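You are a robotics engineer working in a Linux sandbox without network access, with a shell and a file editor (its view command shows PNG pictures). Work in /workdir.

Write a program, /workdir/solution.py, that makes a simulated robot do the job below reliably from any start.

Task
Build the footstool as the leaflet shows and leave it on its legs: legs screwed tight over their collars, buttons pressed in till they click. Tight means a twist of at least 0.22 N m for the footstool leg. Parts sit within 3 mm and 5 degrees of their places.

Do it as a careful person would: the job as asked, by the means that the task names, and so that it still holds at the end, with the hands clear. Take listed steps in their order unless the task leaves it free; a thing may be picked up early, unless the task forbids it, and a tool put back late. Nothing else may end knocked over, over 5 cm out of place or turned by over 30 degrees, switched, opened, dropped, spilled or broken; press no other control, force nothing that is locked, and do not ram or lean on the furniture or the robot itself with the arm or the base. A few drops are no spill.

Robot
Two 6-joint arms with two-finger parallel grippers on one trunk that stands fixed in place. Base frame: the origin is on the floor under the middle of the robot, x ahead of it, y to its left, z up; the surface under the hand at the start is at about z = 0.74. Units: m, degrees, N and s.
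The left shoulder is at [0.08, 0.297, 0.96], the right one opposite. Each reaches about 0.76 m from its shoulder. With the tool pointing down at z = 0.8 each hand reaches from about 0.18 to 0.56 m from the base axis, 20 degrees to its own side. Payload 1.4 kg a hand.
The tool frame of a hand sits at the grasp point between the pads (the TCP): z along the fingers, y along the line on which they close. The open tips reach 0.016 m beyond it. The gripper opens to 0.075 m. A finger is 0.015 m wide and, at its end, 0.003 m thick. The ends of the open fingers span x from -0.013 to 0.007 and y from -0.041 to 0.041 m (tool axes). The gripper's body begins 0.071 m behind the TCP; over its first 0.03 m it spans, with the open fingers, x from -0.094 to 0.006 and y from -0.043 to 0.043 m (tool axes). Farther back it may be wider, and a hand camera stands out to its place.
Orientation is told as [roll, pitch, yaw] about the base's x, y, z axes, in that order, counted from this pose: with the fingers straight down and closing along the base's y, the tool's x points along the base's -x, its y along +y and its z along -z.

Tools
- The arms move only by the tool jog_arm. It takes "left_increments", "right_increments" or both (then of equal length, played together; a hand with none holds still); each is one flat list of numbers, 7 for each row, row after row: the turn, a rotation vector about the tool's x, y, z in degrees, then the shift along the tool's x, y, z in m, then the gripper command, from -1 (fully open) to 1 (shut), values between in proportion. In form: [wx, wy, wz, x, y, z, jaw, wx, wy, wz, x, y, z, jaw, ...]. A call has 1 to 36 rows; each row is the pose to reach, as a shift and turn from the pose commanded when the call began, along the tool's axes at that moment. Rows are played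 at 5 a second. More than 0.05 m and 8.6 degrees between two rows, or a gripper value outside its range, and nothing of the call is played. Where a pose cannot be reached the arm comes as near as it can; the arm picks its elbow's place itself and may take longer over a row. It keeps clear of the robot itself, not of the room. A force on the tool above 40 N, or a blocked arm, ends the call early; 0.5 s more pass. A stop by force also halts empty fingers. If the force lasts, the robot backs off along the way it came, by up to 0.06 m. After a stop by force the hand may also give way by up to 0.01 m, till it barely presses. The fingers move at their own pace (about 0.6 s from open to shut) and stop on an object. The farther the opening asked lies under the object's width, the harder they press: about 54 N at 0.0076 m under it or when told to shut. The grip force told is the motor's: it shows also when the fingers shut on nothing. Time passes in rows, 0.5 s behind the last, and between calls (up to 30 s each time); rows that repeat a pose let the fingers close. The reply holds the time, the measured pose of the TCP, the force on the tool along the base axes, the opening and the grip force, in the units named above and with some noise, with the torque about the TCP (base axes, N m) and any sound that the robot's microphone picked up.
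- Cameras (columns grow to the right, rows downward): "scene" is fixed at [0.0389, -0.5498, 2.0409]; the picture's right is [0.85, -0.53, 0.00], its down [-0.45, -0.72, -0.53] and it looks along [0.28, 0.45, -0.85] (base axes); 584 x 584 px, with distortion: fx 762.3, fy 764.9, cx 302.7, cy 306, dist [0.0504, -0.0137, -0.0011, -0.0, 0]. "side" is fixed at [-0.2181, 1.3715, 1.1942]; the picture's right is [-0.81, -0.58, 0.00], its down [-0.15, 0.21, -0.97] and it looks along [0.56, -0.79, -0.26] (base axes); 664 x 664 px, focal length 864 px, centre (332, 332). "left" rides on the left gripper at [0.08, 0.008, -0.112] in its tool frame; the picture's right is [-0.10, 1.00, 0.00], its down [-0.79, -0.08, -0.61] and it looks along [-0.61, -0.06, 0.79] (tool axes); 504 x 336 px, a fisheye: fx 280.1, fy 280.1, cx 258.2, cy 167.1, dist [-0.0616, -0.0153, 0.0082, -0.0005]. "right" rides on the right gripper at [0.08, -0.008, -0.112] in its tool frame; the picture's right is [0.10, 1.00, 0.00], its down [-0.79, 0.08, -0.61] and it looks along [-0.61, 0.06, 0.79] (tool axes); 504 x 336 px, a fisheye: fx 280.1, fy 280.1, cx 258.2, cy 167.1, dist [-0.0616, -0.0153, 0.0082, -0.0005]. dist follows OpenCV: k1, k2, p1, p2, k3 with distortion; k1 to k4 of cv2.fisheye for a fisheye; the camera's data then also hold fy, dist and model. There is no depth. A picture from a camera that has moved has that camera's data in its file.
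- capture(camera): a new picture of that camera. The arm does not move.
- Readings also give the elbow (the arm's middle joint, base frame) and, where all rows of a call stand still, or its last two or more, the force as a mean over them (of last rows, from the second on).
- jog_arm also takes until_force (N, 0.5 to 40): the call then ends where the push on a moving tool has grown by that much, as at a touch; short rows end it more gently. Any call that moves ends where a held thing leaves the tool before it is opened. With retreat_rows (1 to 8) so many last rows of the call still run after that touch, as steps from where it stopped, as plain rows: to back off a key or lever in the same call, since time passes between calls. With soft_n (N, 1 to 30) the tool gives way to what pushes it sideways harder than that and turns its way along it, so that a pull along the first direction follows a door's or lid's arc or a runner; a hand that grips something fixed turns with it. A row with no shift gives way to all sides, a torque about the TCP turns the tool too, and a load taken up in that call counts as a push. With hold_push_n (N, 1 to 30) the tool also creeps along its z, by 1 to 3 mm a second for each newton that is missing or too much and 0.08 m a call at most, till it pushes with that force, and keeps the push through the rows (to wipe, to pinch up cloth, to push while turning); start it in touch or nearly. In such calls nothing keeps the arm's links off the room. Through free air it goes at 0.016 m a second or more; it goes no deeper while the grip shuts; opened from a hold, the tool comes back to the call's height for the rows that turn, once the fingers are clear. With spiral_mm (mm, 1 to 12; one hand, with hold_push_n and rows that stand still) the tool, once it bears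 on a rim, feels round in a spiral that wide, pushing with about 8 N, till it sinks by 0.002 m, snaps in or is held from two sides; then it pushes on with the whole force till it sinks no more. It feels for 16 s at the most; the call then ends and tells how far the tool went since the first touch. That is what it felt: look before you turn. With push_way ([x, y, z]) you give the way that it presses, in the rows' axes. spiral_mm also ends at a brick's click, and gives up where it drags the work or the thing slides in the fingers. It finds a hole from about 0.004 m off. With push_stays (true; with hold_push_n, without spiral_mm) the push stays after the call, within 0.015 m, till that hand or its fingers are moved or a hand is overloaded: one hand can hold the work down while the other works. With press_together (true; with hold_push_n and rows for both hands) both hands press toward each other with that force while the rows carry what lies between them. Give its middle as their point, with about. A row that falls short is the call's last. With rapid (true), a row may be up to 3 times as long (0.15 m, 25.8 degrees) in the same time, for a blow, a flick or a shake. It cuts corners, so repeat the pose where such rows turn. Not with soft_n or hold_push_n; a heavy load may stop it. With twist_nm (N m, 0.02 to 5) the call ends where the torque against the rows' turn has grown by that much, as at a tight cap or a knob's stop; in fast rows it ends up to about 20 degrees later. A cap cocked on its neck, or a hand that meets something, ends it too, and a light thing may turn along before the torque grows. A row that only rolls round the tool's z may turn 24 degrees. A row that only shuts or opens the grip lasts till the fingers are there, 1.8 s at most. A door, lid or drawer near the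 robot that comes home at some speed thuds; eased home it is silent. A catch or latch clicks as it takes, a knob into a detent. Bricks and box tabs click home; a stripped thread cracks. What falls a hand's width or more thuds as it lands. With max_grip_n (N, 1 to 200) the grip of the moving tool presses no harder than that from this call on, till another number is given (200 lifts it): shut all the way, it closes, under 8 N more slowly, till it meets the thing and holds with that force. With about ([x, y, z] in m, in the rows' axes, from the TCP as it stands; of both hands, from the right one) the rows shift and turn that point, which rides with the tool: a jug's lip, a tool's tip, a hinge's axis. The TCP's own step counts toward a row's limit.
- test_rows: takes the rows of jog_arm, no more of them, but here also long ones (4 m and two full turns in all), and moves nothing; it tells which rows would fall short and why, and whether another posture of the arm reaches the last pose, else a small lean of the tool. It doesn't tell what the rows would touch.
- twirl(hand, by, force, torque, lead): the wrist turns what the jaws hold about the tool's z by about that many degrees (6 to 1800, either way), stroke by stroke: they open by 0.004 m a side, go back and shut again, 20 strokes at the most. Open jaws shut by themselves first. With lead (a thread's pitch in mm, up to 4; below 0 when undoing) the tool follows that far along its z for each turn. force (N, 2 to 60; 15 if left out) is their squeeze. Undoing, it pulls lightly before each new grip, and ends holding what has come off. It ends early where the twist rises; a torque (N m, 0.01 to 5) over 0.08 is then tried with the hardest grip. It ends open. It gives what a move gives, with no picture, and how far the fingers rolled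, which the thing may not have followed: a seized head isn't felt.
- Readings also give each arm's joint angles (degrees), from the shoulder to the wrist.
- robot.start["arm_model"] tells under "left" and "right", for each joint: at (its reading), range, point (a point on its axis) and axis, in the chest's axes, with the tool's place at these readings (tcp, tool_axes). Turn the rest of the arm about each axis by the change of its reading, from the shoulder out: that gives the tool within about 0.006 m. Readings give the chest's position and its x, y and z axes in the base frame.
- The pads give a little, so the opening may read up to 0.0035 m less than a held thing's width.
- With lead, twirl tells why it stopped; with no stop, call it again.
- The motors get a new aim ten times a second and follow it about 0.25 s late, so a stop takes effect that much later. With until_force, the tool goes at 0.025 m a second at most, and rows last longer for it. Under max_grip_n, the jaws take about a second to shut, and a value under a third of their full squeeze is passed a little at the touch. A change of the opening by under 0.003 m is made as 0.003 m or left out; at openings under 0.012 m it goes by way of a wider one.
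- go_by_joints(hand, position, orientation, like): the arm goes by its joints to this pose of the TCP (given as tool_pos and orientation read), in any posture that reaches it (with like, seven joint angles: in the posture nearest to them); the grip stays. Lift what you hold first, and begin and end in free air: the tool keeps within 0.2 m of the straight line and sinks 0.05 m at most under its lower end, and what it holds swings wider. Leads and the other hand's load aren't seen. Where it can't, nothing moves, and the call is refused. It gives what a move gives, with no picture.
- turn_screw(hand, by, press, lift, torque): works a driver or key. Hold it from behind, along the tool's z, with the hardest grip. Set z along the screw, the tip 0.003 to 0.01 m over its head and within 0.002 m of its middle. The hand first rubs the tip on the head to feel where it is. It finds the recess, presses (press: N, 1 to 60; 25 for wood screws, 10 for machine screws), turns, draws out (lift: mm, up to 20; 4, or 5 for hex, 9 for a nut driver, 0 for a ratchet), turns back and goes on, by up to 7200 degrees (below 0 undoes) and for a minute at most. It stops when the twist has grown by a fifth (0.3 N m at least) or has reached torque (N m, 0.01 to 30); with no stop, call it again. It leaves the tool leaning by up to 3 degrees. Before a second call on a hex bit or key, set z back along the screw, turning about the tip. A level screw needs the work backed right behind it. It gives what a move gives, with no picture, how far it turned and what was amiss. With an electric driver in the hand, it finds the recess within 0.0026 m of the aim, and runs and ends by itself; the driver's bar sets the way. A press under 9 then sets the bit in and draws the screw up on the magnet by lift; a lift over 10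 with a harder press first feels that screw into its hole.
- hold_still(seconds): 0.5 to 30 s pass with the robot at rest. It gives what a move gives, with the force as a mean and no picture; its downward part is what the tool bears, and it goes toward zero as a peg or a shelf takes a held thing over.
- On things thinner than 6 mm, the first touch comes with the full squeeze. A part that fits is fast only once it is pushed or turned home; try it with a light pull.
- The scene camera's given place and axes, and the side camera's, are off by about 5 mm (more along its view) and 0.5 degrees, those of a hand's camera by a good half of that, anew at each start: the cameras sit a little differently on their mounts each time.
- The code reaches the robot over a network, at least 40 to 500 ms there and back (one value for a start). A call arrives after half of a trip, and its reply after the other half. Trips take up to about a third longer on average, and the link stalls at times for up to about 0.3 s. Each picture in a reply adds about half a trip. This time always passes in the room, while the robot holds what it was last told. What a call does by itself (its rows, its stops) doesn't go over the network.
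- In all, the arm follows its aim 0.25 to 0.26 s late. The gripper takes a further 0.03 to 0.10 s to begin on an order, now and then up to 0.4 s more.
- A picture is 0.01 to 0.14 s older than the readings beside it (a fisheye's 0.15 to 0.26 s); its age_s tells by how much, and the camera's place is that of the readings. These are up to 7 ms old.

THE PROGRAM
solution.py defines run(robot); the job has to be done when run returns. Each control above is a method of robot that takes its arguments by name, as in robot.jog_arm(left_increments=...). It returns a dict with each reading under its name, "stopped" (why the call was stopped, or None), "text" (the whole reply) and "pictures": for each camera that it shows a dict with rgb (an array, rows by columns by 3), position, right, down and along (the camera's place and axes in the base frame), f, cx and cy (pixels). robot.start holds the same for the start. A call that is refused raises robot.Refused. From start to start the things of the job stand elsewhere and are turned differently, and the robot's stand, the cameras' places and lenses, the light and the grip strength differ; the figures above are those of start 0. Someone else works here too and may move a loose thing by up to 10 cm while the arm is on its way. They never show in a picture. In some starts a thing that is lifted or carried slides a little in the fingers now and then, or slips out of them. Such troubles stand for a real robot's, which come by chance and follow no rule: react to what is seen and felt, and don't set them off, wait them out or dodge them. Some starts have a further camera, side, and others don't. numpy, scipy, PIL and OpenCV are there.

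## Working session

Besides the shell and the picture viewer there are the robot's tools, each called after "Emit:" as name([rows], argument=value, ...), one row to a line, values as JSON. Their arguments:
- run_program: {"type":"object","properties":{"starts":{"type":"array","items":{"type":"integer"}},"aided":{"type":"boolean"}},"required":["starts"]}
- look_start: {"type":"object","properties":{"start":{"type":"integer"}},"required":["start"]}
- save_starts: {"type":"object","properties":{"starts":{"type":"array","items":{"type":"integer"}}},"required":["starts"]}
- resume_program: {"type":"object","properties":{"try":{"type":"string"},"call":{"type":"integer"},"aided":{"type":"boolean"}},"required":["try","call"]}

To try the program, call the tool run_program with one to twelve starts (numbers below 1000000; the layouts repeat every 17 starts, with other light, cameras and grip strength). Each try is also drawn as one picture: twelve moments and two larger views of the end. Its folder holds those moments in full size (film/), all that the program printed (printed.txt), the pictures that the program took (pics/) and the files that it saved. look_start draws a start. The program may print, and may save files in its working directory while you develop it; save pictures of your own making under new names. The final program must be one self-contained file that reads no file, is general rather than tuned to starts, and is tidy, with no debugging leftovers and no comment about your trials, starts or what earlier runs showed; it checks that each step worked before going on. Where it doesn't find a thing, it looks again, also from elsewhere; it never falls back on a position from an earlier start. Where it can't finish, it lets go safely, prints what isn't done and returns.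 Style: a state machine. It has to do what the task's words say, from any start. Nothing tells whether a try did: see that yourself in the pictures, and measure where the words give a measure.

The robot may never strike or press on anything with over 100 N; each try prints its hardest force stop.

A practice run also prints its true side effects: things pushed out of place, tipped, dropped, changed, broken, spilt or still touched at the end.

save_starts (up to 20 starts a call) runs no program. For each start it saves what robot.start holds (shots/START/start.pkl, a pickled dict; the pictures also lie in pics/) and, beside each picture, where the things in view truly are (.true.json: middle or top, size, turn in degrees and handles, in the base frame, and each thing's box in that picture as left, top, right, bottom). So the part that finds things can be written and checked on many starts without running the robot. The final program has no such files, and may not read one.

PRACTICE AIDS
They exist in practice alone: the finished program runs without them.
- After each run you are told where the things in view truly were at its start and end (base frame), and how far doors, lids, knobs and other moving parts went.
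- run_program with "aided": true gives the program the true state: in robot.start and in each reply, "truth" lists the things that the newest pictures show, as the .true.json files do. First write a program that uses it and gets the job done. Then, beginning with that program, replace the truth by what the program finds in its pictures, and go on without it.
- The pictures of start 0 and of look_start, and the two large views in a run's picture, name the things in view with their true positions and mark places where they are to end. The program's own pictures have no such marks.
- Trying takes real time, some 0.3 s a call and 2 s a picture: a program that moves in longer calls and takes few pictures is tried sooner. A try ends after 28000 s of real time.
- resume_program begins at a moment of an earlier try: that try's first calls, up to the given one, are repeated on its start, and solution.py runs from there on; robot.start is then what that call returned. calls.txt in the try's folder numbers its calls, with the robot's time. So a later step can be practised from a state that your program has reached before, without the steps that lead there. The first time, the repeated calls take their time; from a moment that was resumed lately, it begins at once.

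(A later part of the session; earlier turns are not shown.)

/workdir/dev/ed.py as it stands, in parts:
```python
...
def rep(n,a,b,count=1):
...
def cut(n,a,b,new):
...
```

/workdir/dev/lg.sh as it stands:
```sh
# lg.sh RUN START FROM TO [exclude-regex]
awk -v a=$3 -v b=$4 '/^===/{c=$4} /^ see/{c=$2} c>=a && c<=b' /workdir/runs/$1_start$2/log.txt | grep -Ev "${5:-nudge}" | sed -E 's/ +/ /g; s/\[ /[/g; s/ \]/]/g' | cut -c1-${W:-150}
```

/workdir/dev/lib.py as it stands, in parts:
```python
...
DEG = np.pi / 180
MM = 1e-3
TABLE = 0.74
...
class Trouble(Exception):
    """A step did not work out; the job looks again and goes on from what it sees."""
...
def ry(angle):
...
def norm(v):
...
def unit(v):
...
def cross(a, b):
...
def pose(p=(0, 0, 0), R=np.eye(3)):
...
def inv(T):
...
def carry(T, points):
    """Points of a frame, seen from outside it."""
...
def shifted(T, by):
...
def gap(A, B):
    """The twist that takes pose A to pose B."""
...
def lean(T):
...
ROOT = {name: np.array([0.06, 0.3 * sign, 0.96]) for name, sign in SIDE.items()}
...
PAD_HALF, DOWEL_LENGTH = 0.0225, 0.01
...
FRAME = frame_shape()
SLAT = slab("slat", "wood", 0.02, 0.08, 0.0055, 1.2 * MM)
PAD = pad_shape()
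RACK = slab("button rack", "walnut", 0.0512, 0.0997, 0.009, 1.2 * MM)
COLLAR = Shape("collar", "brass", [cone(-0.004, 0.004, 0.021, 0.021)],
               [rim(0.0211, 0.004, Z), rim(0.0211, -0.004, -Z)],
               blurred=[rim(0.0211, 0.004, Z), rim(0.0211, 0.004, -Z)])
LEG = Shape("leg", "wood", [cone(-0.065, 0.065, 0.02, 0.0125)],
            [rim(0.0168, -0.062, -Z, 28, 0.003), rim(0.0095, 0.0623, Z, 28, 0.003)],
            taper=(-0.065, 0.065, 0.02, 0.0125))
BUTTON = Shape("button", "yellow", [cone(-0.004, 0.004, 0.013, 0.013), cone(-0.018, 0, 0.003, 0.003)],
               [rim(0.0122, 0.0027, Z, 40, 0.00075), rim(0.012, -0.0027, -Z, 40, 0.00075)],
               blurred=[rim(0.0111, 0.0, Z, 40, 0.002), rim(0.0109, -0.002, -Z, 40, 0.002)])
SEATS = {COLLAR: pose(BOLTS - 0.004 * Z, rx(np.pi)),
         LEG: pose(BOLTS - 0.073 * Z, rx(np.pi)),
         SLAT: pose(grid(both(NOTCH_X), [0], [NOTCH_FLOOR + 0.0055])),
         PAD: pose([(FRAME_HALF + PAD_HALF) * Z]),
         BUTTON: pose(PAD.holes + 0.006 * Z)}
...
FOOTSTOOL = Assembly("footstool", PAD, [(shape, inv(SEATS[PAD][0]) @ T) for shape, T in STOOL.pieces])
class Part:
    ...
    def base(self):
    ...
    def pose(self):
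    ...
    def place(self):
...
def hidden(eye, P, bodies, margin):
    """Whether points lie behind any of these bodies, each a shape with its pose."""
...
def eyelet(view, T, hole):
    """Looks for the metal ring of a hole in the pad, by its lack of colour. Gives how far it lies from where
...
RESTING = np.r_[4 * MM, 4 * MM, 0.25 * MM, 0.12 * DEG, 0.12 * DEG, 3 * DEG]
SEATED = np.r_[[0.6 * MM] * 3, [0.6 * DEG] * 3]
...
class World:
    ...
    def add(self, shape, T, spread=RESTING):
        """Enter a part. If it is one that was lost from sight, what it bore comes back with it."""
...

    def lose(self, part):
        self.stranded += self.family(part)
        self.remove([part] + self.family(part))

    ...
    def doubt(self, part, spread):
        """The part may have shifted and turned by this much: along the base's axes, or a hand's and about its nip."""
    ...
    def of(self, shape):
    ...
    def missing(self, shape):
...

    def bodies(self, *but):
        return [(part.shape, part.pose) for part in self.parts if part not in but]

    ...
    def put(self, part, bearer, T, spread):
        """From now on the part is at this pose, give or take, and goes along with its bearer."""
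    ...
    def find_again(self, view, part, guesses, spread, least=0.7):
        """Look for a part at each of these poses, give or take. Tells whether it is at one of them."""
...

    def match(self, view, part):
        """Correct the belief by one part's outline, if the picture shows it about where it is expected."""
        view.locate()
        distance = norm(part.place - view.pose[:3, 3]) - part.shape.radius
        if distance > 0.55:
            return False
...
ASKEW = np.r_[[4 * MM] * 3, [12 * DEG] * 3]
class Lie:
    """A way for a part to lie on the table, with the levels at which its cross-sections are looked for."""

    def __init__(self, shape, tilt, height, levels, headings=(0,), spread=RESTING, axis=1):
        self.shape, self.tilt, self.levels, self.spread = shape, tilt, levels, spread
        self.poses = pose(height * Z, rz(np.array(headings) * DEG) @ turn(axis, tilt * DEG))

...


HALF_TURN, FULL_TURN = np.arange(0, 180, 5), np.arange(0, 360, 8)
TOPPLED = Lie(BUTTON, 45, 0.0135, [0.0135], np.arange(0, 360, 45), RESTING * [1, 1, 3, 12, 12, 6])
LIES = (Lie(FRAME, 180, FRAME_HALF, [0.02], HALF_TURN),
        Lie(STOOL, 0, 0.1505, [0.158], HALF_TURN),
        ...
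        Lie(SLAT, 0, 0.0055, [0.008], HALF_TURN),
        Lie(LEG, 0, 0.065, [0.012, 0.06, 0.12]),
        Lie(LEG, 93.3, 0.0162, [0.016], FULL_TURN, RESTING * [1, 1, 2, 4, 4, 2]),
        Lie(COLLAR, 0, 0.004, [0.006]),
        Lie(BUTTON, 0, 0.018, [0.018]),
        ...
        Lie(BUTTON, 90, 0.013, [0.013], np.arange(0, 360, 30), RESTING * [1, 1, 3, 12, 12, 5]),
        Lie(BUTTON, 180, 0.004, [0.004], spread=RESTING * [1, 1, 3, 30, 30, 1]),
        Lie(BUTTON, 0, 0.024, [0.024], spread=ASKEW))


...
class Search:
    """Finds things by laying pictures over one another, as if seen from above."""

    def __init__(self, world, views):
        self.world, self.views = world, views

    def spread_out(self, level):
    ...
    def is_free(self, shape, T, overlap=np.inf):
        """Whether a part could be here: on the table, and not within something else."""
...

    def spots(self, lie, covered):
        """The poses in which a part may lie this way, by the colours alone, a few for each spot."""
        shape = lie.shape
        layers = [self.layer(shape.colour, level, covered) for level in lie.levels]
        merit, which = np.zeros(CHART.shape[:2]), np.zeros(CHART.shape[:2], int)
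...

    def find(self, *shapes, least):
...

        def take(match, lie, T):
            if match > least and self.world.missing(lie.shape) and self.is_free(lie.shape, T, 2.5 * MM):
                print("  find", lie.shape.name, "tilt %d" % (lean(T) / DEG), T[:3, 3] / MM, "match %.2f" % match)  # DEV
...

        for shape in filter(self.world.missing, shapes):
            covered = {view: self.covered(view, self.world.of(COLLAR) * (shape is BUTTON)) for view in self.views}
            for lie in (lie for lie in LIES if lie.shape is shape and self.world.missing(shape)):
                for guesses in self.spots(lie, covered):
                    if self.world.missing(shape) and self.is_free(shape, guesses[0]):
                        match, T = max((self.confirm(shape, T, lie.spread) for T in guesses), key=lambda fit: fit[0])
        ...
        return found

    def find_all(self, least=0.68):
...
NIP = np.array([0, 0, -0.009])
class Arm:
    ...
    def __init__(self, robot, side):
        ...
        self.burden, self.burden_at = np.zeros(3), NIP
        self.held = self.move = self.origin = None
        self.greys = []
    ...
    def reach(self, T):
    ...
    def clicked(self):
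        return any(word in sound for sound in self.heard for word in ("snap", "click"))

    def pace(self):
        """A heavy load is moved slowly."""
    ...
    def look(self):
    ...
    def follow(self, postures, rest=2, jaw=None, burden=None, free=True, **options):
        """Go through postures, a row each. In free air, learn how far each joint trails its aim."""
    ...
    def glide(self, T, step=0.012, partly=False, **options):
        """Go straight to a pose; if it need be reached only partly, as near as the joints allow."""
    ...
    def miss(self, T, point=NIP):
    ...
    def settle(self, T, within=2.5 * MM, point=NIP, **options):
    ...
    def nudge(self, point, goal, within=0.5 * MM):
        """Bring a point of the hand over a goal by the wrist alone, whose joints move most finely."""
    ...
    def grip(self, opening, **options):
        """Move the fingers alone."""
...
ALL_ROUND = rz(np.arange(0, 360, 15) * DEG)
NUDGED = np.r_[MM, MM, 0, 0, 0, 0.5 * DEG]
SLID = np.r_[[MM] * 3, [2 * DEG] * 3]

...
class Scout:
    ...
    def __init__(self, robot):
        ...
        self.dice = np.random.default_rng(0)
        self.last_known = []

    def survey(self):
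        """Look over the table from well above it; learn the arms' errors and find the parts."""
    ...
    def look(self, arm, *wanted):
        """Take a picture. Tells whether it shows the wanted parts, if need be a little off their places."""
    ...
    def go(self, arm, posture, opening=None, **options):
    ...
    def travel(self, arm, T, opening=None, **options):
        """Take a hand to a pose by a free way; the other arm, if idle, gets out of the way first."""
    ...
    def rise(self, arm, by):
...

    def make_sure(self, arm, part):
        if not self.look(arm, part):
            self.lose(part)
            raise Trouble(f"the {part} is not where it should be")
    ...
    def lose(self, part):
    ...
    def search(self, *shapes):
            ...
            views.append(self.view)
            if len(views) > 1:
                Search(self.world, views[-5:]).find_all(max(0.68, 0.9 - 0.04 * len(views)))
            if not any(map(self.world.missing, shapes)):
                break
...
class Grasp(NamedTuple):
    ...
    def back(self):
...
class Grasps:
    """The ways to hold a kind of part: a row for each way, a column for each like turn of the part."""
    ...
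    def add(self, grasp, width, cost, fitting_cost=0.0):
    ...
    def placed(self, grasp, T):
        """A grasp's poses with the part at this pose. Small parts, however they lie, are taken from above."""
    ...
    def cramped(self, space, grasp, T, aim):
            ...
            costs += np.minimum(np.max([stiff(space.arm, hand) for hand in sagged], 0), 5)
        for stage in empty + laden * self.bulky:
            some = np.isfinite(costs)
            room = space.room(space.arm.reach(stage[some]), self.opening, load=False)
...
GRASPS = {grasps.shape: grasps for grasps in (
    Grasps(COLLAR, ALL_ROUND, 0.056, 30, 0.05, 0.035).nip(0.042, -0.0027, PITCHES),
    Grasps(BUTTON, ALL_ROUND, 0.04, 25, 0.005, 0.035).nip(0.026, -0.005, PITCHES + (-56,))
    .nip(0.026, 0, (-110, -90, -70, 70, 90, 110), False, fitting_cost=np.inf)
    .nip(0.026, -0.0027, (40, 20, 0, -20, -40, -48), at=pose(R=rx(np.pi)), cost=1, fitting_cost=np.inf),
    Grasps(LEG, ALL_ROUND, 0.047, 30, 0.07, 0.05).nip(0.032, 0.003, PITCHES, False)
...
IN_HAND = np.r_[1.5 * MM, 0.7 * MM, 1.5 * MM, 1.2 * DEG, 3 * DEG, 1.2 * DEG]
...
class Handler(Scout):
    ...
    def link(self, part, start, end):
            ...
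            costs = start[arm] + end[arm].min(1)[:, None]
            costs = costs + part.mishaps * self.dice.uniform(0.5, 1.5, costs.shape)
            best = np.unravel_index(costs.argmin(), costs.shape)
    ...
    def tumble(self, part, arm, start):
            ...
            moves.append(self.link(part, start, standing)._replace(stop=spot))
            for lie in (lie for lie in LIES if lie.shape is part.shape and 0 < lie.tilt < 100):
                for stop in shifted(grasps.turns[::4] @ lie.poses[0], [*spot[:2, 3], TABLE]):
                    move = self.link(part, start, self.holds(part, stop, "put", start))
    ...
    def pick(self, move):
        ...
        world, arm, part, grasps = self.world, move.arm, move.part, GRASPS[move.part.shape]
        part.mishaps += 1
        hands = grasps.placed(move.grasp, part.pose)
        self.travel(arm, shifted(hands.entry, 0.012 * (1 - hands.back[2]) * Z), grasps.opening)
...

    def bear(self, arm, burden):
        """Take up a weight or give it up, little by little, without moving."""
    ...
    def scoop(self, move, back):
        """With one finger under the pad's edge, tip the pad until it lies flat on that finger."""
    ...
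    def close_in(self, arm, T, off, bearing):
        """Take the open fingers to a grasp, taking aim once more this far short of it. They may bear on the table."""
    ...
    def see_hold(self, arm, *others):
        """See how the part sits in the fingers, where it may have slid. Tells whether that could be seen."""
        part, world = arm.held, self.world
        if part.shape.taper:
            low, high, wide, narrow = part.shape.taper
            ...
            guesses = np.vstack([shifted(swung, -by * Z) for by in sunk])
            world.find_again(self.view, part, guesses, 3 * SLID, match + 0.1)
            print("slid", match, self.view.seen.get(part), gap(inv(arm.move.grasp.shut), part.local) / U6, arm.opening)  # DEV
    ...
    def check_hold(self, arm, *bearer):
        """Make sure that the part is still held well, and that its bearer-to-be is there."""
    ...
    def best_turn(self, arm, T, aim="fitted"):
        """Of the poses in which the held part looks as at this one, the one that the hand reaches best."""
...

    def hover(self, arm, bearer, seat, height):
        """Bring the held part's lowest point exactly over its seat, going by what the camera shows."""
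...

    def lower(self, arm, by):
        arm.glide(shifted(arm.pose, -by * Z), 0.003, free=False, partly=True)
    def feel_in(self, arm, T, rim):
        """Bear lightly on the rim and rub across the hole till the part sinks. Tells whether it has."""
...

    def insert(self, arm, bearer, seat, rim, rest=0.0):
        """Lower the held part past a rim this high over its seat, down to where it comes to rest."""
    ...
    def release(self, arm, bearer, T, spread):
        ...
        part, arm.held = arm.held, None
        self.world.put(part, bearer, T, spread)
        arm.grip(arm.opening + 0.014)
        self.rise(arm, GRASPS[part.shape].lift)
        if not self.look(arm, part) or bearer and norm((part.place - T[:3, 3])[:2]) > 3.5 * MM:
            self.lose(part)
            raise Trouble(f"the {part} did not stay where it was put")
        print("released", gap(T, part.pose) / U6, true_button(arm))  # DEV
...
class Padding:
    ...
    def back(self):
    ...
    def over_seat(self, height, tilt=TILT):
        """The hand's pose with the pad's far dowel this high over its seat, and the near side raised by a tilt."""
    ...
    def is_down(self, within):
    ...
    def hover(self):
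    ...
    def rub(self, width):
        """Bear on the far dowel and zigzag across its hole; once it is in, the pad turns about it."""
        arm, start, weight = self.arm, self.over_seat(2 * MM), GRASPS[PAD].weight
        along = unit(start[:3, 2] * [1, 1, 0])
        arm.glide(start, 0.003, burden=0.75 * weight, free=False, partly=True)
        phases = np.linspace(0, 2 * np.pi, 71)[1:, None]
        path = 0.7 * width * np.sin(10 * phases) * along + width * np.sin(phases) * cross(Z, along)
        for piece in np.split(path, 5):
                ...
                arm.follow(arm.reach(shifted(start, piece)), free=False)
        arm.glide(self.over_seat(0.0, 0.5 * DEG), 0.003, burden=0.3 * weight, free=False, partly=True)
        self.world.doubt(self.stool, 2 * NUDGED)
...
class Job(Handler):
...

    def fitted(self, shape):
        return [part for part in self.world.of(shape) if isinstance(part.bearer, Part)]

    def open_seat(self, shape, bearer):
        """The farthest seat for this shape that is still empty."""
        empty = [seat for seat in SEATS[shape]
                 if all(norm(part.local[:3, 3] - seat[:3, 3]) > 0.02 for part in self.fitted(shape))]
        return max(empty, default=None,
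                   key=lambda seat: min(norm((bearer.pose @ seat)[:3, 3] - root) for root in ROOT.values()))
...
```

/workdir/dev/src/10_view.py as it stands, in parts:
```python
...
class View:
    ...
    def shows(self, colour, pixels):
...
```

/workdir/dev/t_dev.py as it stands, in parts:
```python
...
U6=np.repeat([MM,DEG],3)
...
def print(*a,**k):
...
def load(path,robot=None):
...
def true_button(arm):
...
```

```bash
cd /workdir/dev; cat src/70_turn.py; cat fake.py; cat ed.py
```

```text
# ---------------------------------------------------------------- moving the frame and turning it over

ON_ITS_SIDE = 86.1 * DEG


def stretch(T, points, side="left"):
    """How far an arm has to reach for these points of a part, for each pose of it."""
    places = points @ np.swapaxes(T[..., :3, :3], -1, -2) + T[..., None, :3, 3]
    return norm((places - ROOT[side])[..., :2])


class Siting:
    """Finds where to set the frame or the stool down next, and how to hold it on the way."""

    def __init__(self, handler, part):
        self.handler, self.world, self.part = handler, handler.world, part
        self.grasps = GRASPS[part.shape]
        self.start = handler.holds(part, part.pose)
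        self.top_only, self.edge_only, self.bottom_only = (
            dict.fromkeys(handler.arms, np.where(GRASPS[STOOL].all.back[:, :1] @ side > 0.5, 0, np.inf))
            for side in (Z, Y, -Z))

    def stands(self, roll):
        """Free poses on the table with this roll, and a cost for how crowded and hard to reach each is."""
        cells, steps = CHART[::4, ::4], 4 * CELL * np.arange(-22, 23)
        taken = np.float64(self.world.table.distance(cells) > 0)
        for shape, T in self.world.bodies(self.part, *self.world.family(self.part)) + self.world.fixtures:
            under = prism(carry(T, shape.corners), 0, 2).distance(cells) < 6 * MM
            taken += under * max(1, 40 / (1 + under.sum()))
        poses, costs = [], []
        for R in rz(np.arange(0, 360 if roll % np.pi else 180, 7.5) * DEG) @ rx(roll):
            corners = self.part.shape.corners @ R.T
            apart = prism(corners, -1, 1).distance(grid(steps, steps, [0])).reshape(len(steps), -1)
            cost = cv2.filter2D(taken, -1, 100.0 * (apart < 0.012) + 0.01 * ramp(apart, 0.06, 0.015))[::2, ::2]
            poses.append(pose(cells[::2, ::2][cost < 3] - corners[:, 2].min() * Z, R))
            costs.append(cost[cost < 3])
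        poses, costs = np.vstack(poses), np.concatenate(costs)
        costs += self.reach_costs(poses, self.grasps, self.start, "put")
        return poses[np.isfinite(costs)], costs[np.isfinite(costs)]

    def reach_costs(self, poses, grasps, start, aim):
        """For each of these poses of one roll, what the best grasp costs by the joints' limits alone, and at the start."""
        costs = np.full(len(poses), np.inf)
        for arm in self.handler.arms * bool(len(poses)):
            rows = start[arm].min(1) + grasps.costs / 2
            for row, turn in np.ndindex(grasps.all.open.shape[:2]):
                grasp = grasps.all.pick((row, turn))
                if np.isfinite(rows[row]) and (poses[0] @ grasp.open)[2, 3] > poses[0, 2, 3] - 0.04:
                    stages = ([poses @ (inv(poses[0]) @ T) for T in hands] for hands in grasps.stages(grasp, poses[0], aim))
                    costs = np.minimum(costs, rows[row] + grasps.strain(arm, grasp, *stages))
        return costs

    def choose(self, poses, costs, outlook, count):
        """Weigh so many unlike poses, the likeliest first. Gives the best move for which there is a way."""
        moves = []
        for _ in range(4 * count):
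            if len(moves) < count and np.isfinite(costs).any():
                T = poses[costs.argmin()]
                move = self.handler.link(self.part, self.start, self.handler.holds(self.part, T, "put", self.start))
                if np.isfinite(move.cost):
                    move = move._replace(cost=move.cost + costs.min() / 2 + outlook(T), stop=T)
                moves += [move] * bool(np.isfinite(move.cost))
                costs[norm((poses - T) @ [0.2, 0, 0, 1]) + norm((poses - T) @ [-0.2, 0, 0, 1]) < 0.06] = np.inf
        self.moves = moves  # DEV
        return next(filter(self.has_way, sorted(moves, key=lambda move: move.cost)[:8]), Move(np.inf))

    def has_way(self, move):
        grasps, space = self.grasps, Space(self.world, move.arm, [self.part], alone=True)
        space.load = carry(inv(move.grasp.shut), self.part.shape.skin)
        space.burden = grasps.weight, carry(inv(move.grasp.shut), grasps.centre)
        turned = move.grasp.at(grasps.turns)
        last = turned.pick(grasps.cramped(space, turned, move.stop, "put").argmin())
        ends = grasps.stages(move.grasp, self.part.pose, "taken")[1][1], grasps.stages(last, move.stop, "put")[1][1]
        try:
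            space.route(*move.arm.reach(np.array(ends)), move.width)
        except Trouble:
            return False
        return True

    def for_screwing(self):
        """A move of the bare frame to where its bolts and, later, a rail are within easy reach, if that is worth it."""
        def strain(poses):
            out = stretch(poses, BOLTS)
            later = np.max([self.reach_costs(poses @ pose(R=rz(by)), GRASPS[STOOL], self.bottom_only, "taken")
                            for by in both(8 * DEG)], 0)
            return np.sum(1.5 * ramp(out, 0.44, 0.6) + 2 * ramp(out, 0.3, 0.2), -1) + np.minimum(later, 8)

        poses, costs = self.stands(np.pi)
        move = self.choose(poses, costs + strain(poses), lambda T: strain(T[None])[0], 5)
        gain = move.cost < np.inf and strain(self.part.pose[None]) - strain(move.stop[None])
        return move if gain > 1.4 else None

    def on_its_side(self):
        """A move that lays the stool on its side, so that a hand gets at the edge of its upper rail."""
        def by_the_edge(T):
            return 2 * least(self.handler.holds(self.part, T, among=self.edge_only))

        poses, costs = self.stands(ON_ITS_SIDE)
        move = self.choose(poses, costs + self.reach_costs(poses, self.grasps, self.edge_only, "taken"), by_the_edge, 40)
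        return move if np.isfinite(move.cost) else None

    def on_its_legs(self):
        """A move that stands the stool where the rest of the job is easiest, if that is worth it."""
        def outlook(T):
            return min(self.rest_of_job(T), np.inf if upright else 12 + least(self.handler.holds(self.part, T, among=self.top_only)))

        upright = lean(self.part.pose) < 3 * DEG
        as_it_is = self.rest_of_job(self.part.pose) if upright else np.inf
        if as_it_is < 7:
            return None
        poses, costs = self.stands(0.0)
        move = self.choose(poses, costs + self.buttoning(poses) + self.padding(poses), outlook, 40)
        return move if move.cost < np.inf and (not upright or self.rest_of_job(move.stop) + 3 < as_it_is) else None

    def padding(self, poses):
        """For each pose of the stool, what it costs by the joints' limits alone to bring the pad there directly."""
        costs, grasps = np.full(len(poses), 10.0), GRASPS[PAD]
        for pad in self.world.of(PAD):
            for arm, start in self.handler.holds(pad, pad.pose).items():
                start = start.min(1) - min(start.min(), 6) / 2
                for row in np.flatnonzero(start < 10)[np.argsort(start[start < 10])][:12]:
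                    for hand in grasps.all.shut[row]:
                        T = poses @ shifted(SEATS[PAD][0] @ hand, 0.03 * Z)
                        costs = np.minimum(costs, start[row] + 2 * stiff(arm, T, grasps.weight, inv(hand)[:3, 3]))
        return costs

    def buttoning(self, T):
        """A cost for poses of the stool with far-off button holes, or with buttons close by its legs."""
        out = np.minimum(stretch(T, PAD.holes), stretch(T, PAD.holes, "right") + 0.03)
        buttons = np.array([button.pose[:, 3] for button in self.world.of(BUTTON)]).reshape(-1, 4)
        beside = (np.abs(inv(T) @ buttons.T)[..., :2, :] - [[0.15], [0.11]]).max(-2)
        return (np.sum(0.6 * ramp(out, 0.46, 0.6) + 5 * ramp(out, 0.6, 0.64) + ramp(out, 0.27, 0.2), -1)
                + np.sum(3 * ramp(beside, 0.1, 0.02) ** 2, -1))

    def rest_of_job(self, T):
        """What it costs to fit the remaining parts with the stool at this pose."""
        handler, total = self.handler, self.buttoning(T)
        now, self.part.local = self.part.local, T
        self.detail = [total]  # DEV
        for shape, detour in ((SLAT, RELAY_COST), (PAD, 12)):
            for part in [part for part in self.world.of(shape) if part.bearer is None]:
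                start = handler.holds(part, part.pose)
                total += np.mean([min(handler.link(part, start, end).cost, min(least(start), 8) + min(least(end), 30) + detour)
                                  for end in (handler.fits(part, T @ seat) for seat in SEATS[shape])])
                self.detail.append(total)  # DEV
        self.part.local = now
        return total
# kinematic dry run of the whole job
exec(open('/workdir/dev/jobs.py').read())
import types
OUT=[]
def print(*a,**k):
    if str(a[0]).split()[0] not in ('grip','grasp','nudge','feel','in','lowered','released','put','stroke','tighten','frame','lifted','seen','pad','bearing','rubbed','press','let'): OUT.append(' '.join(map(str,a)))
def checkpoint(job,state):
    if state!=CFG.get('st'): OUT.append('== %s cpu %.0f t %.0f'%(state,time.process_time()-CFG['c0'],CFG['t']))
    if state!=CFG.get('st') and state in ('turn_over','slats','pad','buttons'):
        v=job.__dict__.pop('view',None); dump(job,'/workdir/dev/jobs/%d_%s.pkl'%(CFG['k'],state)); job.view=v
    CFG['st']=state
    CFG['n']=CFG.get('n',0)*(state==CFG.get('s0'))+1; CFG['s0']=state
    if state==CFG['until'] or CFG['n']>(5 if state=='turn_over' else 22): raise Halt
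def follow(s,postures,rest=2,jaw=None,burden=None,free=True,**o):
    if burden is not None: s.burden=burden
    for _ in range(3): s.q=s.q+postures[-1]-s.posture
    if jaw is not None: s.opening=s.jaw=np.ravel(jaw)[-1]
    s.reply['stopped']=None; CFG['t']+=.2*(len(postures)+rest)+.8
def grip(s,o,**k): s.jaw=o; s.opening=o or CFG['w']; CFG['t']+=1.8
Arm.follow,Arm.grip=follow,grip; Arm.clicked=lambda s:True
def look(s,arm,*w): s.view=types.SimpleNamespace(seen=dict.fromkeys(s.world.parts,1),missed=set()); CFG['t']+=.5; return True
Scout.look=look
_pick=Handler.pick
def pick(s,m):
    CFG['w']=m.width
    if m.stop is not None: CFG['ex'].append((m.part.shape,m.stop,(0,0,255) if abs(m.stop[2,2])<.5 else (0,160,0) if m.stop[2,2]>0 else (255,0,255)))
    if m.part.shape is PAD: CFG['h'].append((m.part.pose@m.grasp.open,(255,0,0))); CFG['ex'].append((PAD,m.part.pose,(255,0,0)))
    _pick(s,m)
Handler.pick=pick
def stroke(s): s.sweep(s.first); s.sweep(s.last); CFG['t']+=9.5*1500*DEG/(s.first-s.last); s.leg.fast=True
Screwing.stroke=stroke
def dry(k,until=None,prep=None,begin='clear_bench'):
    CFG['k']=k; j=job_of(k) if begin=='clear_bench' else load('/workdir/dev/jobs/%d_%s.pkl'%(k,begin)); OUT.clear(); CFG.update(until=until,c0=time.process_time(),t=0,ex=[],h=[],st=None)
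    for a in j.arms: a.robot=types.SimpleNamespace(Refused=FloatingPointError); a.reply={a.side+'_grip_force':0}
    if prep: prep(j)
    j0=job_of(k) if begin=='clear_bench' else load('/workdir/dev/jobs/%d_%s.pkl'%(k,begin))
    try: j.run(begin)
    except Halt: pass
    CFG['until']=None; checkpoint(j,'end')
    return j,plan_view(j0,CFG['ex'],CFG['h'],z=260)
if __name__=='__main__':
    from multiprocessing import Pool
    def one(k):
        try: im=dry(k,os.environ.get('UNTIL'),None,os.environ.get('BEGIN','clear_bench'))[1]
        except Exception: OUT.append(traceback.format_exc()); im=plan_view(job_of(k),z=260)
        open('/tmp/dry%d.txt'%k,'w').write('\n'.join(OUT)+'\n'); return im
    ks=[int(a) for a in sys.argv[1:]] or range(17)
    with __import__('multiprocessing').get_context('fork').Pool(2) as p: sheet(p.map(one,ks,1),5)
import glob
def rep(n,a,b,count=1):
    p=glob.glob('/workdir/dev/src/%s*'%n)[0] if n[0].isdigit() else '/workdir/dev/'+n
    s=open(p).read(); assert a in s,(n,a); assert count!=1 or s.count(a)==1,(n,a,'twice'); open(p,'w').write(s.replace(a,b))
def cut(n,a,b,new):
    p=glob.glob('/workdir/dev/src/%s*'%n)[0] if n[0].isdigit() else '/workdir/dev/'+n
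    s=open(p).read(); i=s.index(a); j=s.index(b,i+1) if b else len(s); open(p,'w').write(s[:i]+new+s[j:])
```

```bash
cd /workdir/dev; python - <<'E'
from ed import *
# ---- arm
rep('40','''        return any(word in sound for sound in self.heard for word in ("snap", "click"))
''','''        """Whether something has been heard to snap in, and not to pop out again."""
        sounds = " ".join(self.heard)
        return max(sounds.rfind("snap"), sounds.rfind("click")) > sounds.rfind("pop")
''')
rep('40','self.held = self.move = self.origin = None','self.held = self.move = self.gripped = None')
# ---- world
rep('30','''    def lose(self, part):
''','''    def lose(self, part):
        part.local, part.bearer = part.pose, None
''')
rep('30','''    def bodies(self, *but):''','''    def fitted(self, shape):
        return [part for part in self.of(shape) if isinstance(part.bearer, Part)]

    def open_seats(self, shape):
        return [seat for seat in SEATS[shape]
                if all(norm(part.local[:3, 3] - seat[:3, 3]) > 0.02 for part in self.fitted(shape))]

    def bodies(self, *but):''')
rep('30','''    def match(self, view, part):''','''    def find_seated(self, view):
        """Enter missing buttons where the picture shows holes covered that were thought empty."""
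        for stool in view.seen.keys() & self.of(FOOTSTOOL):
            for seat in self.open_seats(BUTTON):
                if self.missing(BUTTON) and eyelet(view, stool.pose, np.r_[seat[:2, 3], PAD_HALF])[1]:
                    self.put(self.add(BUTTON, seat), stool, stool.pose @ seat, SEATED)

    def match(self, view, part):''')
# ---- search
rep('35','''    """A way for a part to lie on the table, with the levels at which its cross-sections are looked for."""

    def __init__(self, shape, tilt, height, levels, headings=(0,), spread=RESTING, axis=1):
        self.shape, self.tilt, self.levels, self.spread = shape, tilt, levels, spread
''','''    """A way for a part to lie on the table or on another, with the levels at which its cross-sections are looked for."""

    def __init__(self, shape, tilt, height, levels, headings=(0,), spread=RESTING, axis=1, on=None):
        self.shape, self.tilt, self.levels, self.spread = shape, tilt, levels, spread
        self.on = on or (COLLAR if shape is BUTTON else None)
''')
rep('35','''LIES = (Lie(FRAME''','''UPTURNED = Lie(BUTTON, 180, 0.004, [0.004], spread=RESTING * [1, 1, 3, 30, 30, 1])
FALLEN = Lie(LEG, 93.3, 0.0162, [0.016], FULL_TURN, RESTING * [1, 1, 2, 4, 4, 2])
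LIES = (Lie(FRAME''')
rep('35','''        Lie(LEG, 0, 0.065, [0.012, 0.06, 0.12]),
        Lie(LEG, 93.3, 0.0162, [0.016], FULL_TURN, RESTING * [1, 1, 2, 4, 4, 2]),
''','''        Lie(LEG, 0, 0.065, [0.012, 0.06, 0.12]),
        FALLEN,
''')
rep('35','''        Lie(BUTTON, 180, 0.004, [0.004], spread=RESTING * [1, 1, 3, 30, 30, 1]),
        Lie(BUTTON, 0, 0.024, [0.024], spread=ASKEW))
''','''        UPTURNED,
        Lie(BUTTON, 0, 0.024, [0.024], spread=ASKEW))
# After a fall a part may also lie on another or lean against it.
ODD_LIES = (Lie(SLAT, 0, 0.0605, [0.063], HALF_TURN, RESTING * [1, 1, 8, 12, 12, 1], on=PAD),
            Lie(SLAT, 0, 0.168, [0.17], HALF_TURN, ASKEW / 2),
            *(Lie(SLAT, tilt, height, [height], FULL_TURN, ASKEW, axis=0) for tilt, height in ((12, 0.022), (30, 0.045))),
            *(Lie(LEG, tilt, height, [height], FULL_TURN, ASKEW)
              for tilt, height in ((77, 0.034), (110, 0.034), (93.3, 0.04), (60, 0.05), (127, 0.049))),
            Lie(COLLAR, 0, 0.029, [0.031], spread=ASKEW, on=FRAME),
            Lie(COLLAR, 0, 0.018, [0.02], spread=ASKEW, on=RACK),
            Lie(BUTTON, 45, 0.0315, [0.0315], np.arange(0, 360, 45), ASKEW, on=RACK))
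''')
rep('35','''    def __init__(self, world, views):
        self.world, self.views = world, views
''','''    def __init__(self, world, views, lies=LIES):
        self.world, self.views, self.lies = world, views, lies
''')
rep('35','''self.is_free(lie.shape, T, 2.5 * MM):''','''self.is_free(lie.shape, T, 2.5 * MM + lie.spread[2]):''')
rep('35','''        for shape in filter(self.world.missing, shapes):
            covered = {view: self.covered(view, self.world.of(COLLAR) * (shape is BUTTON)) for view in self.views}
            for lie in (lie for lie in LIES if lie.shape is shape and self.world.missing(shape)):
                for guesses in self.spots(lie, covered):
''','''        for shape in shapes:
            for lie in (lie for lie in self.lies if lie.shape is shape and self.world.missing(shape)):
                for guesses in self.spots(lie):
''')
rep('35','''    def spots(self, lie, covered):''','''    def spots(self, lie):''')
rep('35','''        shape = lie.shape
        layers''','''        shape, covered = lie.shape, {view: self.covered(view, self.world.of(lie.on)) for view in self.views}
        layers''')
# ---- scout
rep('55','''        self.last_known = []

    def survey''','''        self.last_known, self.homes, self.setbacks = [], {}, 0

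    def survey''')
rep('55','''            if len(views) > 1:
                Search(self.world, views[-5:]).find_all(max(0.68, 0.9 - 0.04 * len(views)))
''','''            self.world.find_seated(self.view)
            if len(views) > 1:
                Search(self.world, views[-5:], LIES + ODD_LIES).find_all(max(0.68, 0.9 - 0.04 * len(views)))
''')
# ---- handler
rep('60','''Grasps(BUTTON, ALL_ROUND, 0.04, 25''','''Grasps(BUTTON, ALL_ROUND, 0.046, 25''')
rep('60','''        for stage in empty + laden * self.bulky:
''','''        if aim == "taken" and self.shape.radius < 0.1:
            eyes = (empty[1] @ space.arm.errors.drawn_mount)[..., :3, 3]
            costs += 5 * hidden(T[:3, 3], eyes.reshape(-1, 3), space.bodies, 0.0).reshape(costs.shape)
        for stage in empty + laden * self.bulky:
''')
rep('60','''costs + part.mishaps * self.dice''','''costs + max(part.mishaps, self.setbacks) * self.dice''')
rep('60','''            for lie in (lie for lie in LIES if lie.shape is part.shape and 0 < lie.tilt < 100):
''','''            for lie in (lie for lie in LIES if lie.shape is part.shape and 0 < lie.tilt < 100):
''')
cut('60','''        part.mishaps += 1
        hands = grasps.placed(move.grasp, part.pose)''','''    def bear(self''','''        low = part.place[2] < TABLE + 0.1
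        bearing = 5 * MM * low if part.shape is PAD else 1.5 * MM * min(part.mishaps, 3)
        part.mishaps += 1
        hands = grasps.placed(move.grasp, part.pose)
        self.travel(arm, shifted(hands.entry, 0.012 * (1 - hands.back[2]) * Z), grasps.opening)
        self.make_sure(arm, part)
        self.close_in(arm, part.pose @ move.grasp.open, max(grasps.lift - 0.022, 0.016) * hands.back, bearing)
        if part.shape is BUTTON:
            if self.look(arm, part):
                arm.nudge(NIP, carry(part.pose @ move.grasp.open, NIP), MM)
            elif part.misses:
                self.make_sure(arm, part)
        arm.move, arm.heard, before = move, [], part.pose
        if low or part.shape is not PAD:
            self.homes[part.shape] = before
        if part.shape is PAD:
            self.scoop(move, hands.back)
        arm.grip(0, max_grip_n=grasps.squeeze)
        print("grip", arm.opening, arm.reply[arm.side + "_grip_force"])  # DEV
        if abs(arm.opening + 1.5 * MM - move.width) > 4.5 * MM:
            world.put(part, None, before, RESTING)
            raise Trouble(f"the fingers missed the {part}")
        if np.allclose(move.grasp.open, move.grasp.shut):
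            T = shifted(part.pose, -(inv(arm.pose) @ part.pose @ move.grasp.shut)[1, 3] * arm.pose[:3, 1])
        else:
            T = arm.pose @ inv(move.grasp.shut)
        world.put(part, arm, T, IN_HAND * (2.5 if part.shape is PAD else 1))
        arm.held, arm.burden_at = part, carry(part.local, grasps.centre)
        if part.shape in (LEG, BUTTON):
            arm.grip(0, max_grip_n=200)
        arm.gripped = arm.opening
        self.bear(arm, 0.8 * grasps.weight)
        arm.glide(shifted(arm.pose, 0.035 * Z), 0.012 * arm.pace(), burden=grasps.weight, partly=True)
        print("lifted", gap(before, part.pose) / U6, arm.force, arm.gripped, arm.opening)  # DEV
        self.check_hold(arm)
        print("seen", gap(before, part.pose) / U6)  # DEV
        part.mishaps -= 1

''')
cut('60','''        part, world = arm.held, self.world
        if part.shape.taper:''','''            world.find_again(self.view, part, guesses''','''        part, world, down = arm.held, self.world, -Z
        if part.shape.taper:  # The fingers close in as it slides along its axis.
            low, high, wide, narrow = part.shape.taper
            slid = (arm.gripped - arm.opening) / 2 * (high - low) / (wide - narrow)
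            down = down + part.pose[:3, 2] * part.pose[2, 2]
            if slid > 4 * MM:
                part.local, arm.gripped = part.local @ pose(-slid * Z), arm.opening
                world.doubt(part, 4 * SLID)
        self.look(arm, part, *others)
        match = self.view.seen.get(part, 0.6 if part in self.view.missed else 1)
        if match < 0.8:
            swung = arm.pose @ pose(NIP, ry(np.array([0, -14, 14, -30, 30]) * DEG)) @ shifted(part.local, -NIP)
            sunk = np.arange(0, min(0.045, part.shape.radius) * norm(down) + MM, 0.008)
            guesses = np.vstack([shifted(swung, by * unit(down)) for by in sunk])
''')
cut('60','''    def hover(self, arm, bearer, seat, height):''','''    def lower(self''','''    def hover(self, arm, bearer, seat, off):
        """Bring the held part's lowest point exactly this far off its seat, going by what the camera shows."""
        part = arm.held
        T = shifted(bearer.pose @ seat, off) @ inv(part.local)
        arm.glide(T, 0.006)
        arm.settle(T, point=carry(part.local, part.shape.foot))
        self.check_hold(arm, bearer)
        print("in hand", part.local[:3, 3] / MM, "lean %.1f" % (lean(part.pose) / DEG), gap(bearer.pose @ seat, part.pose)[:3] / MM, true_button(arm))  # DEV
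        arm.nudge(carry(part.local, part.shape.foot), carry(bearer.pose @ seat, part.shape.foot) + off)

''')
cut('60','''    def insert(self''',None,'''    def rub(self, arm, start, along, width, has_sunk):
        """Zigzag the hand about a pose, quickly along one way and slowly across it, till the held part has sunk."""
        phases = np.linspace(0, 2 * np.pi, 71)[1:, None]
        path = 0.7 * width * np.sin(10 * phases) * along + width * np.sin(phases) * cross(Z, unit(along))
        for piece in np.split(path, 5):
            if not has_sunk():
                arm.follow(arm.reach(shifted(start, piece)), free=False)

    def press(self, arm, point, forces):
        """Bear down at a point of the hand, harder and harder till there is a click. Gives its height under that load."""
        T, arm.burden_at = arm.pose, point
        for force in forces:
            if not arm.clicked():
                arm.follow([arm.reach(T)] * 2, burden=force * Z, free=False)
                print("  press", force, arm.miss(T) / MM, arm.force, true_button(arm))  # DEV
        height = carry(arm.pose, point)[2]
        arm.follow([arm.posture] * 2, burden=np.zeros(3), free=False, rest=0)
        return height

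    def sink(self, arm, T, rim, rest):
        """Lower a part that has passed its rim; a button is pushed on. Tells whether it went well down."""
        part = arm.held
        self.lower(arm, part.place[2] - T[2, 3] - rest)
        print("lowered", gap(T, part.pose) / U6, arm.force, true_button(arm))  # DEV
        if part.shape is BUTTON:
            return self.press(arm, carry(part.local, -0.008 * Z), [10]) + 0.008 < T[2, 3] + 4.5 * MM or arm.clicked()
        return part.place[2] < T[2, 3] + rim - 4.5 * MM

    def insert(self, arm, bearer, seat, rim, rest=0.0):
        """Lower the held part past a rim this high over its seat, down to where it comes to rest, and let go."""
        part, world = arm.held, self.world
        seat = inv(bearer.pose) @ self.best_turn(arm, bearer.pose @ seat)
        outward = unit(((bearer.pose @ seat)[:3, 3] - ROOT[arm.side]) * [1, 1, 0])
        self.travel(arm, shifted(bearer.pose @ seat, (rim + 0.02) * Z) @ inv(part.local))
        world.doubt(bearer, SETTLED * (bearer.shape is FOOTSTOOL))
        self.check_hold(arm, bearer)
        for nearer, width in np.array([[0, 0], [1.2, 0], [0, 4], [1.2, 5], [-1, 6]]) * MM:
            self.hover(arm, bearer, seat, (rim + 3.5 * MM) * Z - nearer * outward)
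            T = bearer.pose @ seat
            sunk = self.feel_in(arm, T, rim)
            if width and not sunk:
                level = part.place[2] - 3 * MM
                start = pose([*T[:2, 3], level], T[:3, :3]) @ inv(part.local)
                self.rub(arm, start, 2 * outward, width, lambda: part.place[2] < level)
                print("rubbed")  # DEV
                sunk = self.feel_in(arm, T, rim)
            world.doubt(bearer, SETTLED if bearer.shape is FOOTSTOOL else 0.5 * NUDGED)
            if (sunk or part.shape is BUTTON and arm.clicked()) and self.sink(arm, T, rim, rest):
                return self.release(arm, bearer, shifted(T, rest * Z), SEATED)
            world.doubt(part, SLID)
            arm.glide(shifted(arm.pose, 0.01 * Z), partly=True)
        raise Trouble(f"the {part} does not go in")

    def release(self, arm, bearer, T, spread):
        """Open the fingers and draw them off; the part stays at this pose, give or take."""
        self.bear(arm, np.zeros(3))
        arm.follow([arm.posture], burden=np.zeros(3), free=False, rest=0)
        part, arm.held = arm.held, None
        self.world.put(part, bearer, T, spread)
        arm.grip(arm.opening + 0.014)
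        self.rise(arm, GRASPS[part.shape].lift)
        if not self.is_there(arm, part) or bearer and norm((part.local - inv(part.base()) @ T)[:2, 3]) > 3.5 * MM * self.moved_off(part):
            self.lose(part)
            raise Trouble(f"the {part} did not stay where it was put")
        print("released", gap(T, part.pose) / U6, true_button(arm))  # DEV
''')
rep('60','''        self.world.put(part, bearer, T, spread)
        arm.grip(arm.opening + 0.014)
        self.rise(arm, GRASPS[part.shape].lift)
        if not self.is_there(arm, part) or bearer and norm((part.local - inv(part.base()) @ T)[:2, 3]) > 3.5 * MM * self.moved_off(part):
''','''        self.world.put(part, bearer, T, spread)
        seat = part.local
        arm.grip(arm.opening + 0.014)
        self.rise(arm, GRASPS[part.shape].lift)
        if not self.is_there(arm, part) or bearer and norm((part.local - seat)[:2, 3]) > 3 * MM:
''')
rep('55','''    def make_sure(self, arm, part):
        if not self.look(arm, part):
''','''    def is_there(self, arm, part):
        """Look at a part. A button does not stand out on the pad; it is there unless its hole shows."""
        return self.look(arm, part) or part in self.world.fitted(BUTTON) and part not in self.view.missed

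    def make_sure(self, arm, part):
        if not self.is_there(arm, part):
''')
rep('55','''SLID = np''','''SETTLED = np.r_[1.5 * MM, 1.5 * MM, 0.5 * MM, 0.2 * DEG, 0.2 * DEG, 0.7 * DEG]
SLID = np''')
cut('75','''        along = unit(start[:3, 2] * [1, 1, 0])''','''        arm.glide(self.over_seat(0.0, 0.5''','''        arm.glide(start, 0.003, burden=0.75 * weight, free=False, partly=True)
        self.handler.rub(arm, start, unit(start[:3, 2] * [1, 1, 0]), width, lambda: self.is_down(7.5 * MM))
''')
E
grep -n "origin" src/*.py | grep -v "def \|#"; bash lg.sh 026 2 196 215; bash lg.sh 026 2 290 385 'nudge|^===' | cut -c1-130
```

```text
src/00_head.py:104:    """The pose shifted by twist[:3] and turned about its own origin by twist[3:]."""
src/10_view.py:55:        """Pixels of points, and how they move under a twist of the points about an origin."""
src/10_view.py:58:        return U[:, 0], np.concatenate([G, cross((P - origin)[:, None], G)], -1)
src/90_job.py:68:        for spot in spots + [arm.origin]:
 see 197 l [0.61 0.27 0.16] col:0.93/2
seen [0.73 -1.39 36.73 -0.93 0.22 -0.]
 see 199 l [0.35 -0.78 0.23] col:0.93/0
 see 202 l [0.04 -0.33 -0.07] col:0.93/0
in hand [0.6 0.17 -14.15] lean 0.4 [0.26 0.07 22.32] 
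 feel [0.49 0.27 1.74] [0.9 -2.2 1.8] 
lowered [-0.04 0.19 2.04 0.27 -0.58 0.07] [1.3 -0.5 2.2] 
 see 208 l [0.19 -0.03 0.24] 
released [-0.26 0.51 -0.33 0.04 -0.04 0.02] 
=== collars call 209 t 348 cpu 16
drag collar at [0.748, -0.239, 0.744] right cost 3.3 pitch 62 [-0.04 0. 0.]
 see 212 r [-0.23 -0.32 -0.49] 
screw left -50.0 80.0 -50.0
 see 292 l [0.23 -0.18 0.18] 
 see 293 l [0.12 0.04 0.24] 
stroke 128 twist 0.11 [2.72 -1.59 -1.15] [-5.52 -4.04 -1.11] [-3.1 -3.5 0.1] 0.0267
 see 300 l [-0.11 -0.3 0.26] !rac:0.98/-1
stroke 257 twist 0.14 [3.95 0.32 5.71] [1.86 -3.15 12.69] [-5.1 -3.5 -3.8] 0.0273
 see 308 l [-0.05 -0.39 -0.15] fra:0.91/55 !rac:0.91/-1
legs: the leg at [0.588, 0.471, 0.842] has moved out of reach
screw left -58.00000000000001 80.0 -45.0
 see 317 l [0.11 0.76 0.26] 
 see 318 l [0.09 0.09 0.24] 
stroke 380 twist 0.14 [-0.76 1.11 1.94] [-4.33 -7.43 1.89] [-3.1 -2.9 0.3] 0.0271
 see 326 l [0.25 -0.64 0.49] !rac:1.00/-1
stroke 504 twist 0.11 [0.89 -0.48 3.33] [-6.64 -2.65 -0.69] [-3.5 -4.4 0.9] 0.0273
 see 334 l [0.03 -0.16 -0.04] fra:0.97/44 !rac:0.96/-1
stroke 627 twist 0.03 [1.79 -0.47 0.56] [-3.11 -1.85 0.67] [-2.6 -2.9 0.5] 0.0271
stroke 750 twist 0.15 [1.99 0.3 0.76] [-4.5 -1.99 5.81] [-1.2 -1.5 -0.9] 0.0273
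 see 346 l [-0.01 -0. -0.32] !rac:0.71/-1
stroke 875 twist 0.10 [0.33 -0.99 -0.83] [6.03 9.7 23.33] [1.1 -0.8 -3.3] 0.0262
 see 353 l [-0.47 -0.98 -0.8] !rac:0.75/-1
stroke 998 twist 0.05 [-1.53 -0.73 2.53] [5.25 6.12 21.19] [0.1 -0.8 -4.] 0.0258
 see 358 l [0.52 0.45 1.59] fra:0.91/30 !rac:0.32/-1 !leg:0.57/196 !leg:0.36/-1 !col:0.25/-1
stroke 1123 twist 0.04 [0.64 0.92 -0.05] [9.29 8.15 37.13] [4.6 1.5 -3.6] 0.0227
 see 366 l [1.41 2.08 3.53] fra:0.93/30 !rac:0.69/-1 leg:1.00/37 leg:0.74/35 !col:0.08/-1
legs: the fingers missed the leg at [0.574, 0.536, 0.842]
screw left -50.0 80.0 -35.0
 see 374 l [-2.1 -0.71 -4.65] !leg:0.03/-1
 see 375 l [0.15 0.05 0.29] !leg:0.44/-1
legs: the leg at [0.574, 0.536, 0.842] is not seen on its bolt
screw left -50.0 80.0 -35.0
 see 381 l [-0.09 -0.02 -0.17] !leg:0.47/-1
 see 382 l [0.09 0.01 0.16] !leg:0.32/-1
legs: the leg at [0.574, 0.536, 0.842] is not seen on its bolt
screw left -50.0 80.0 -35.0
```

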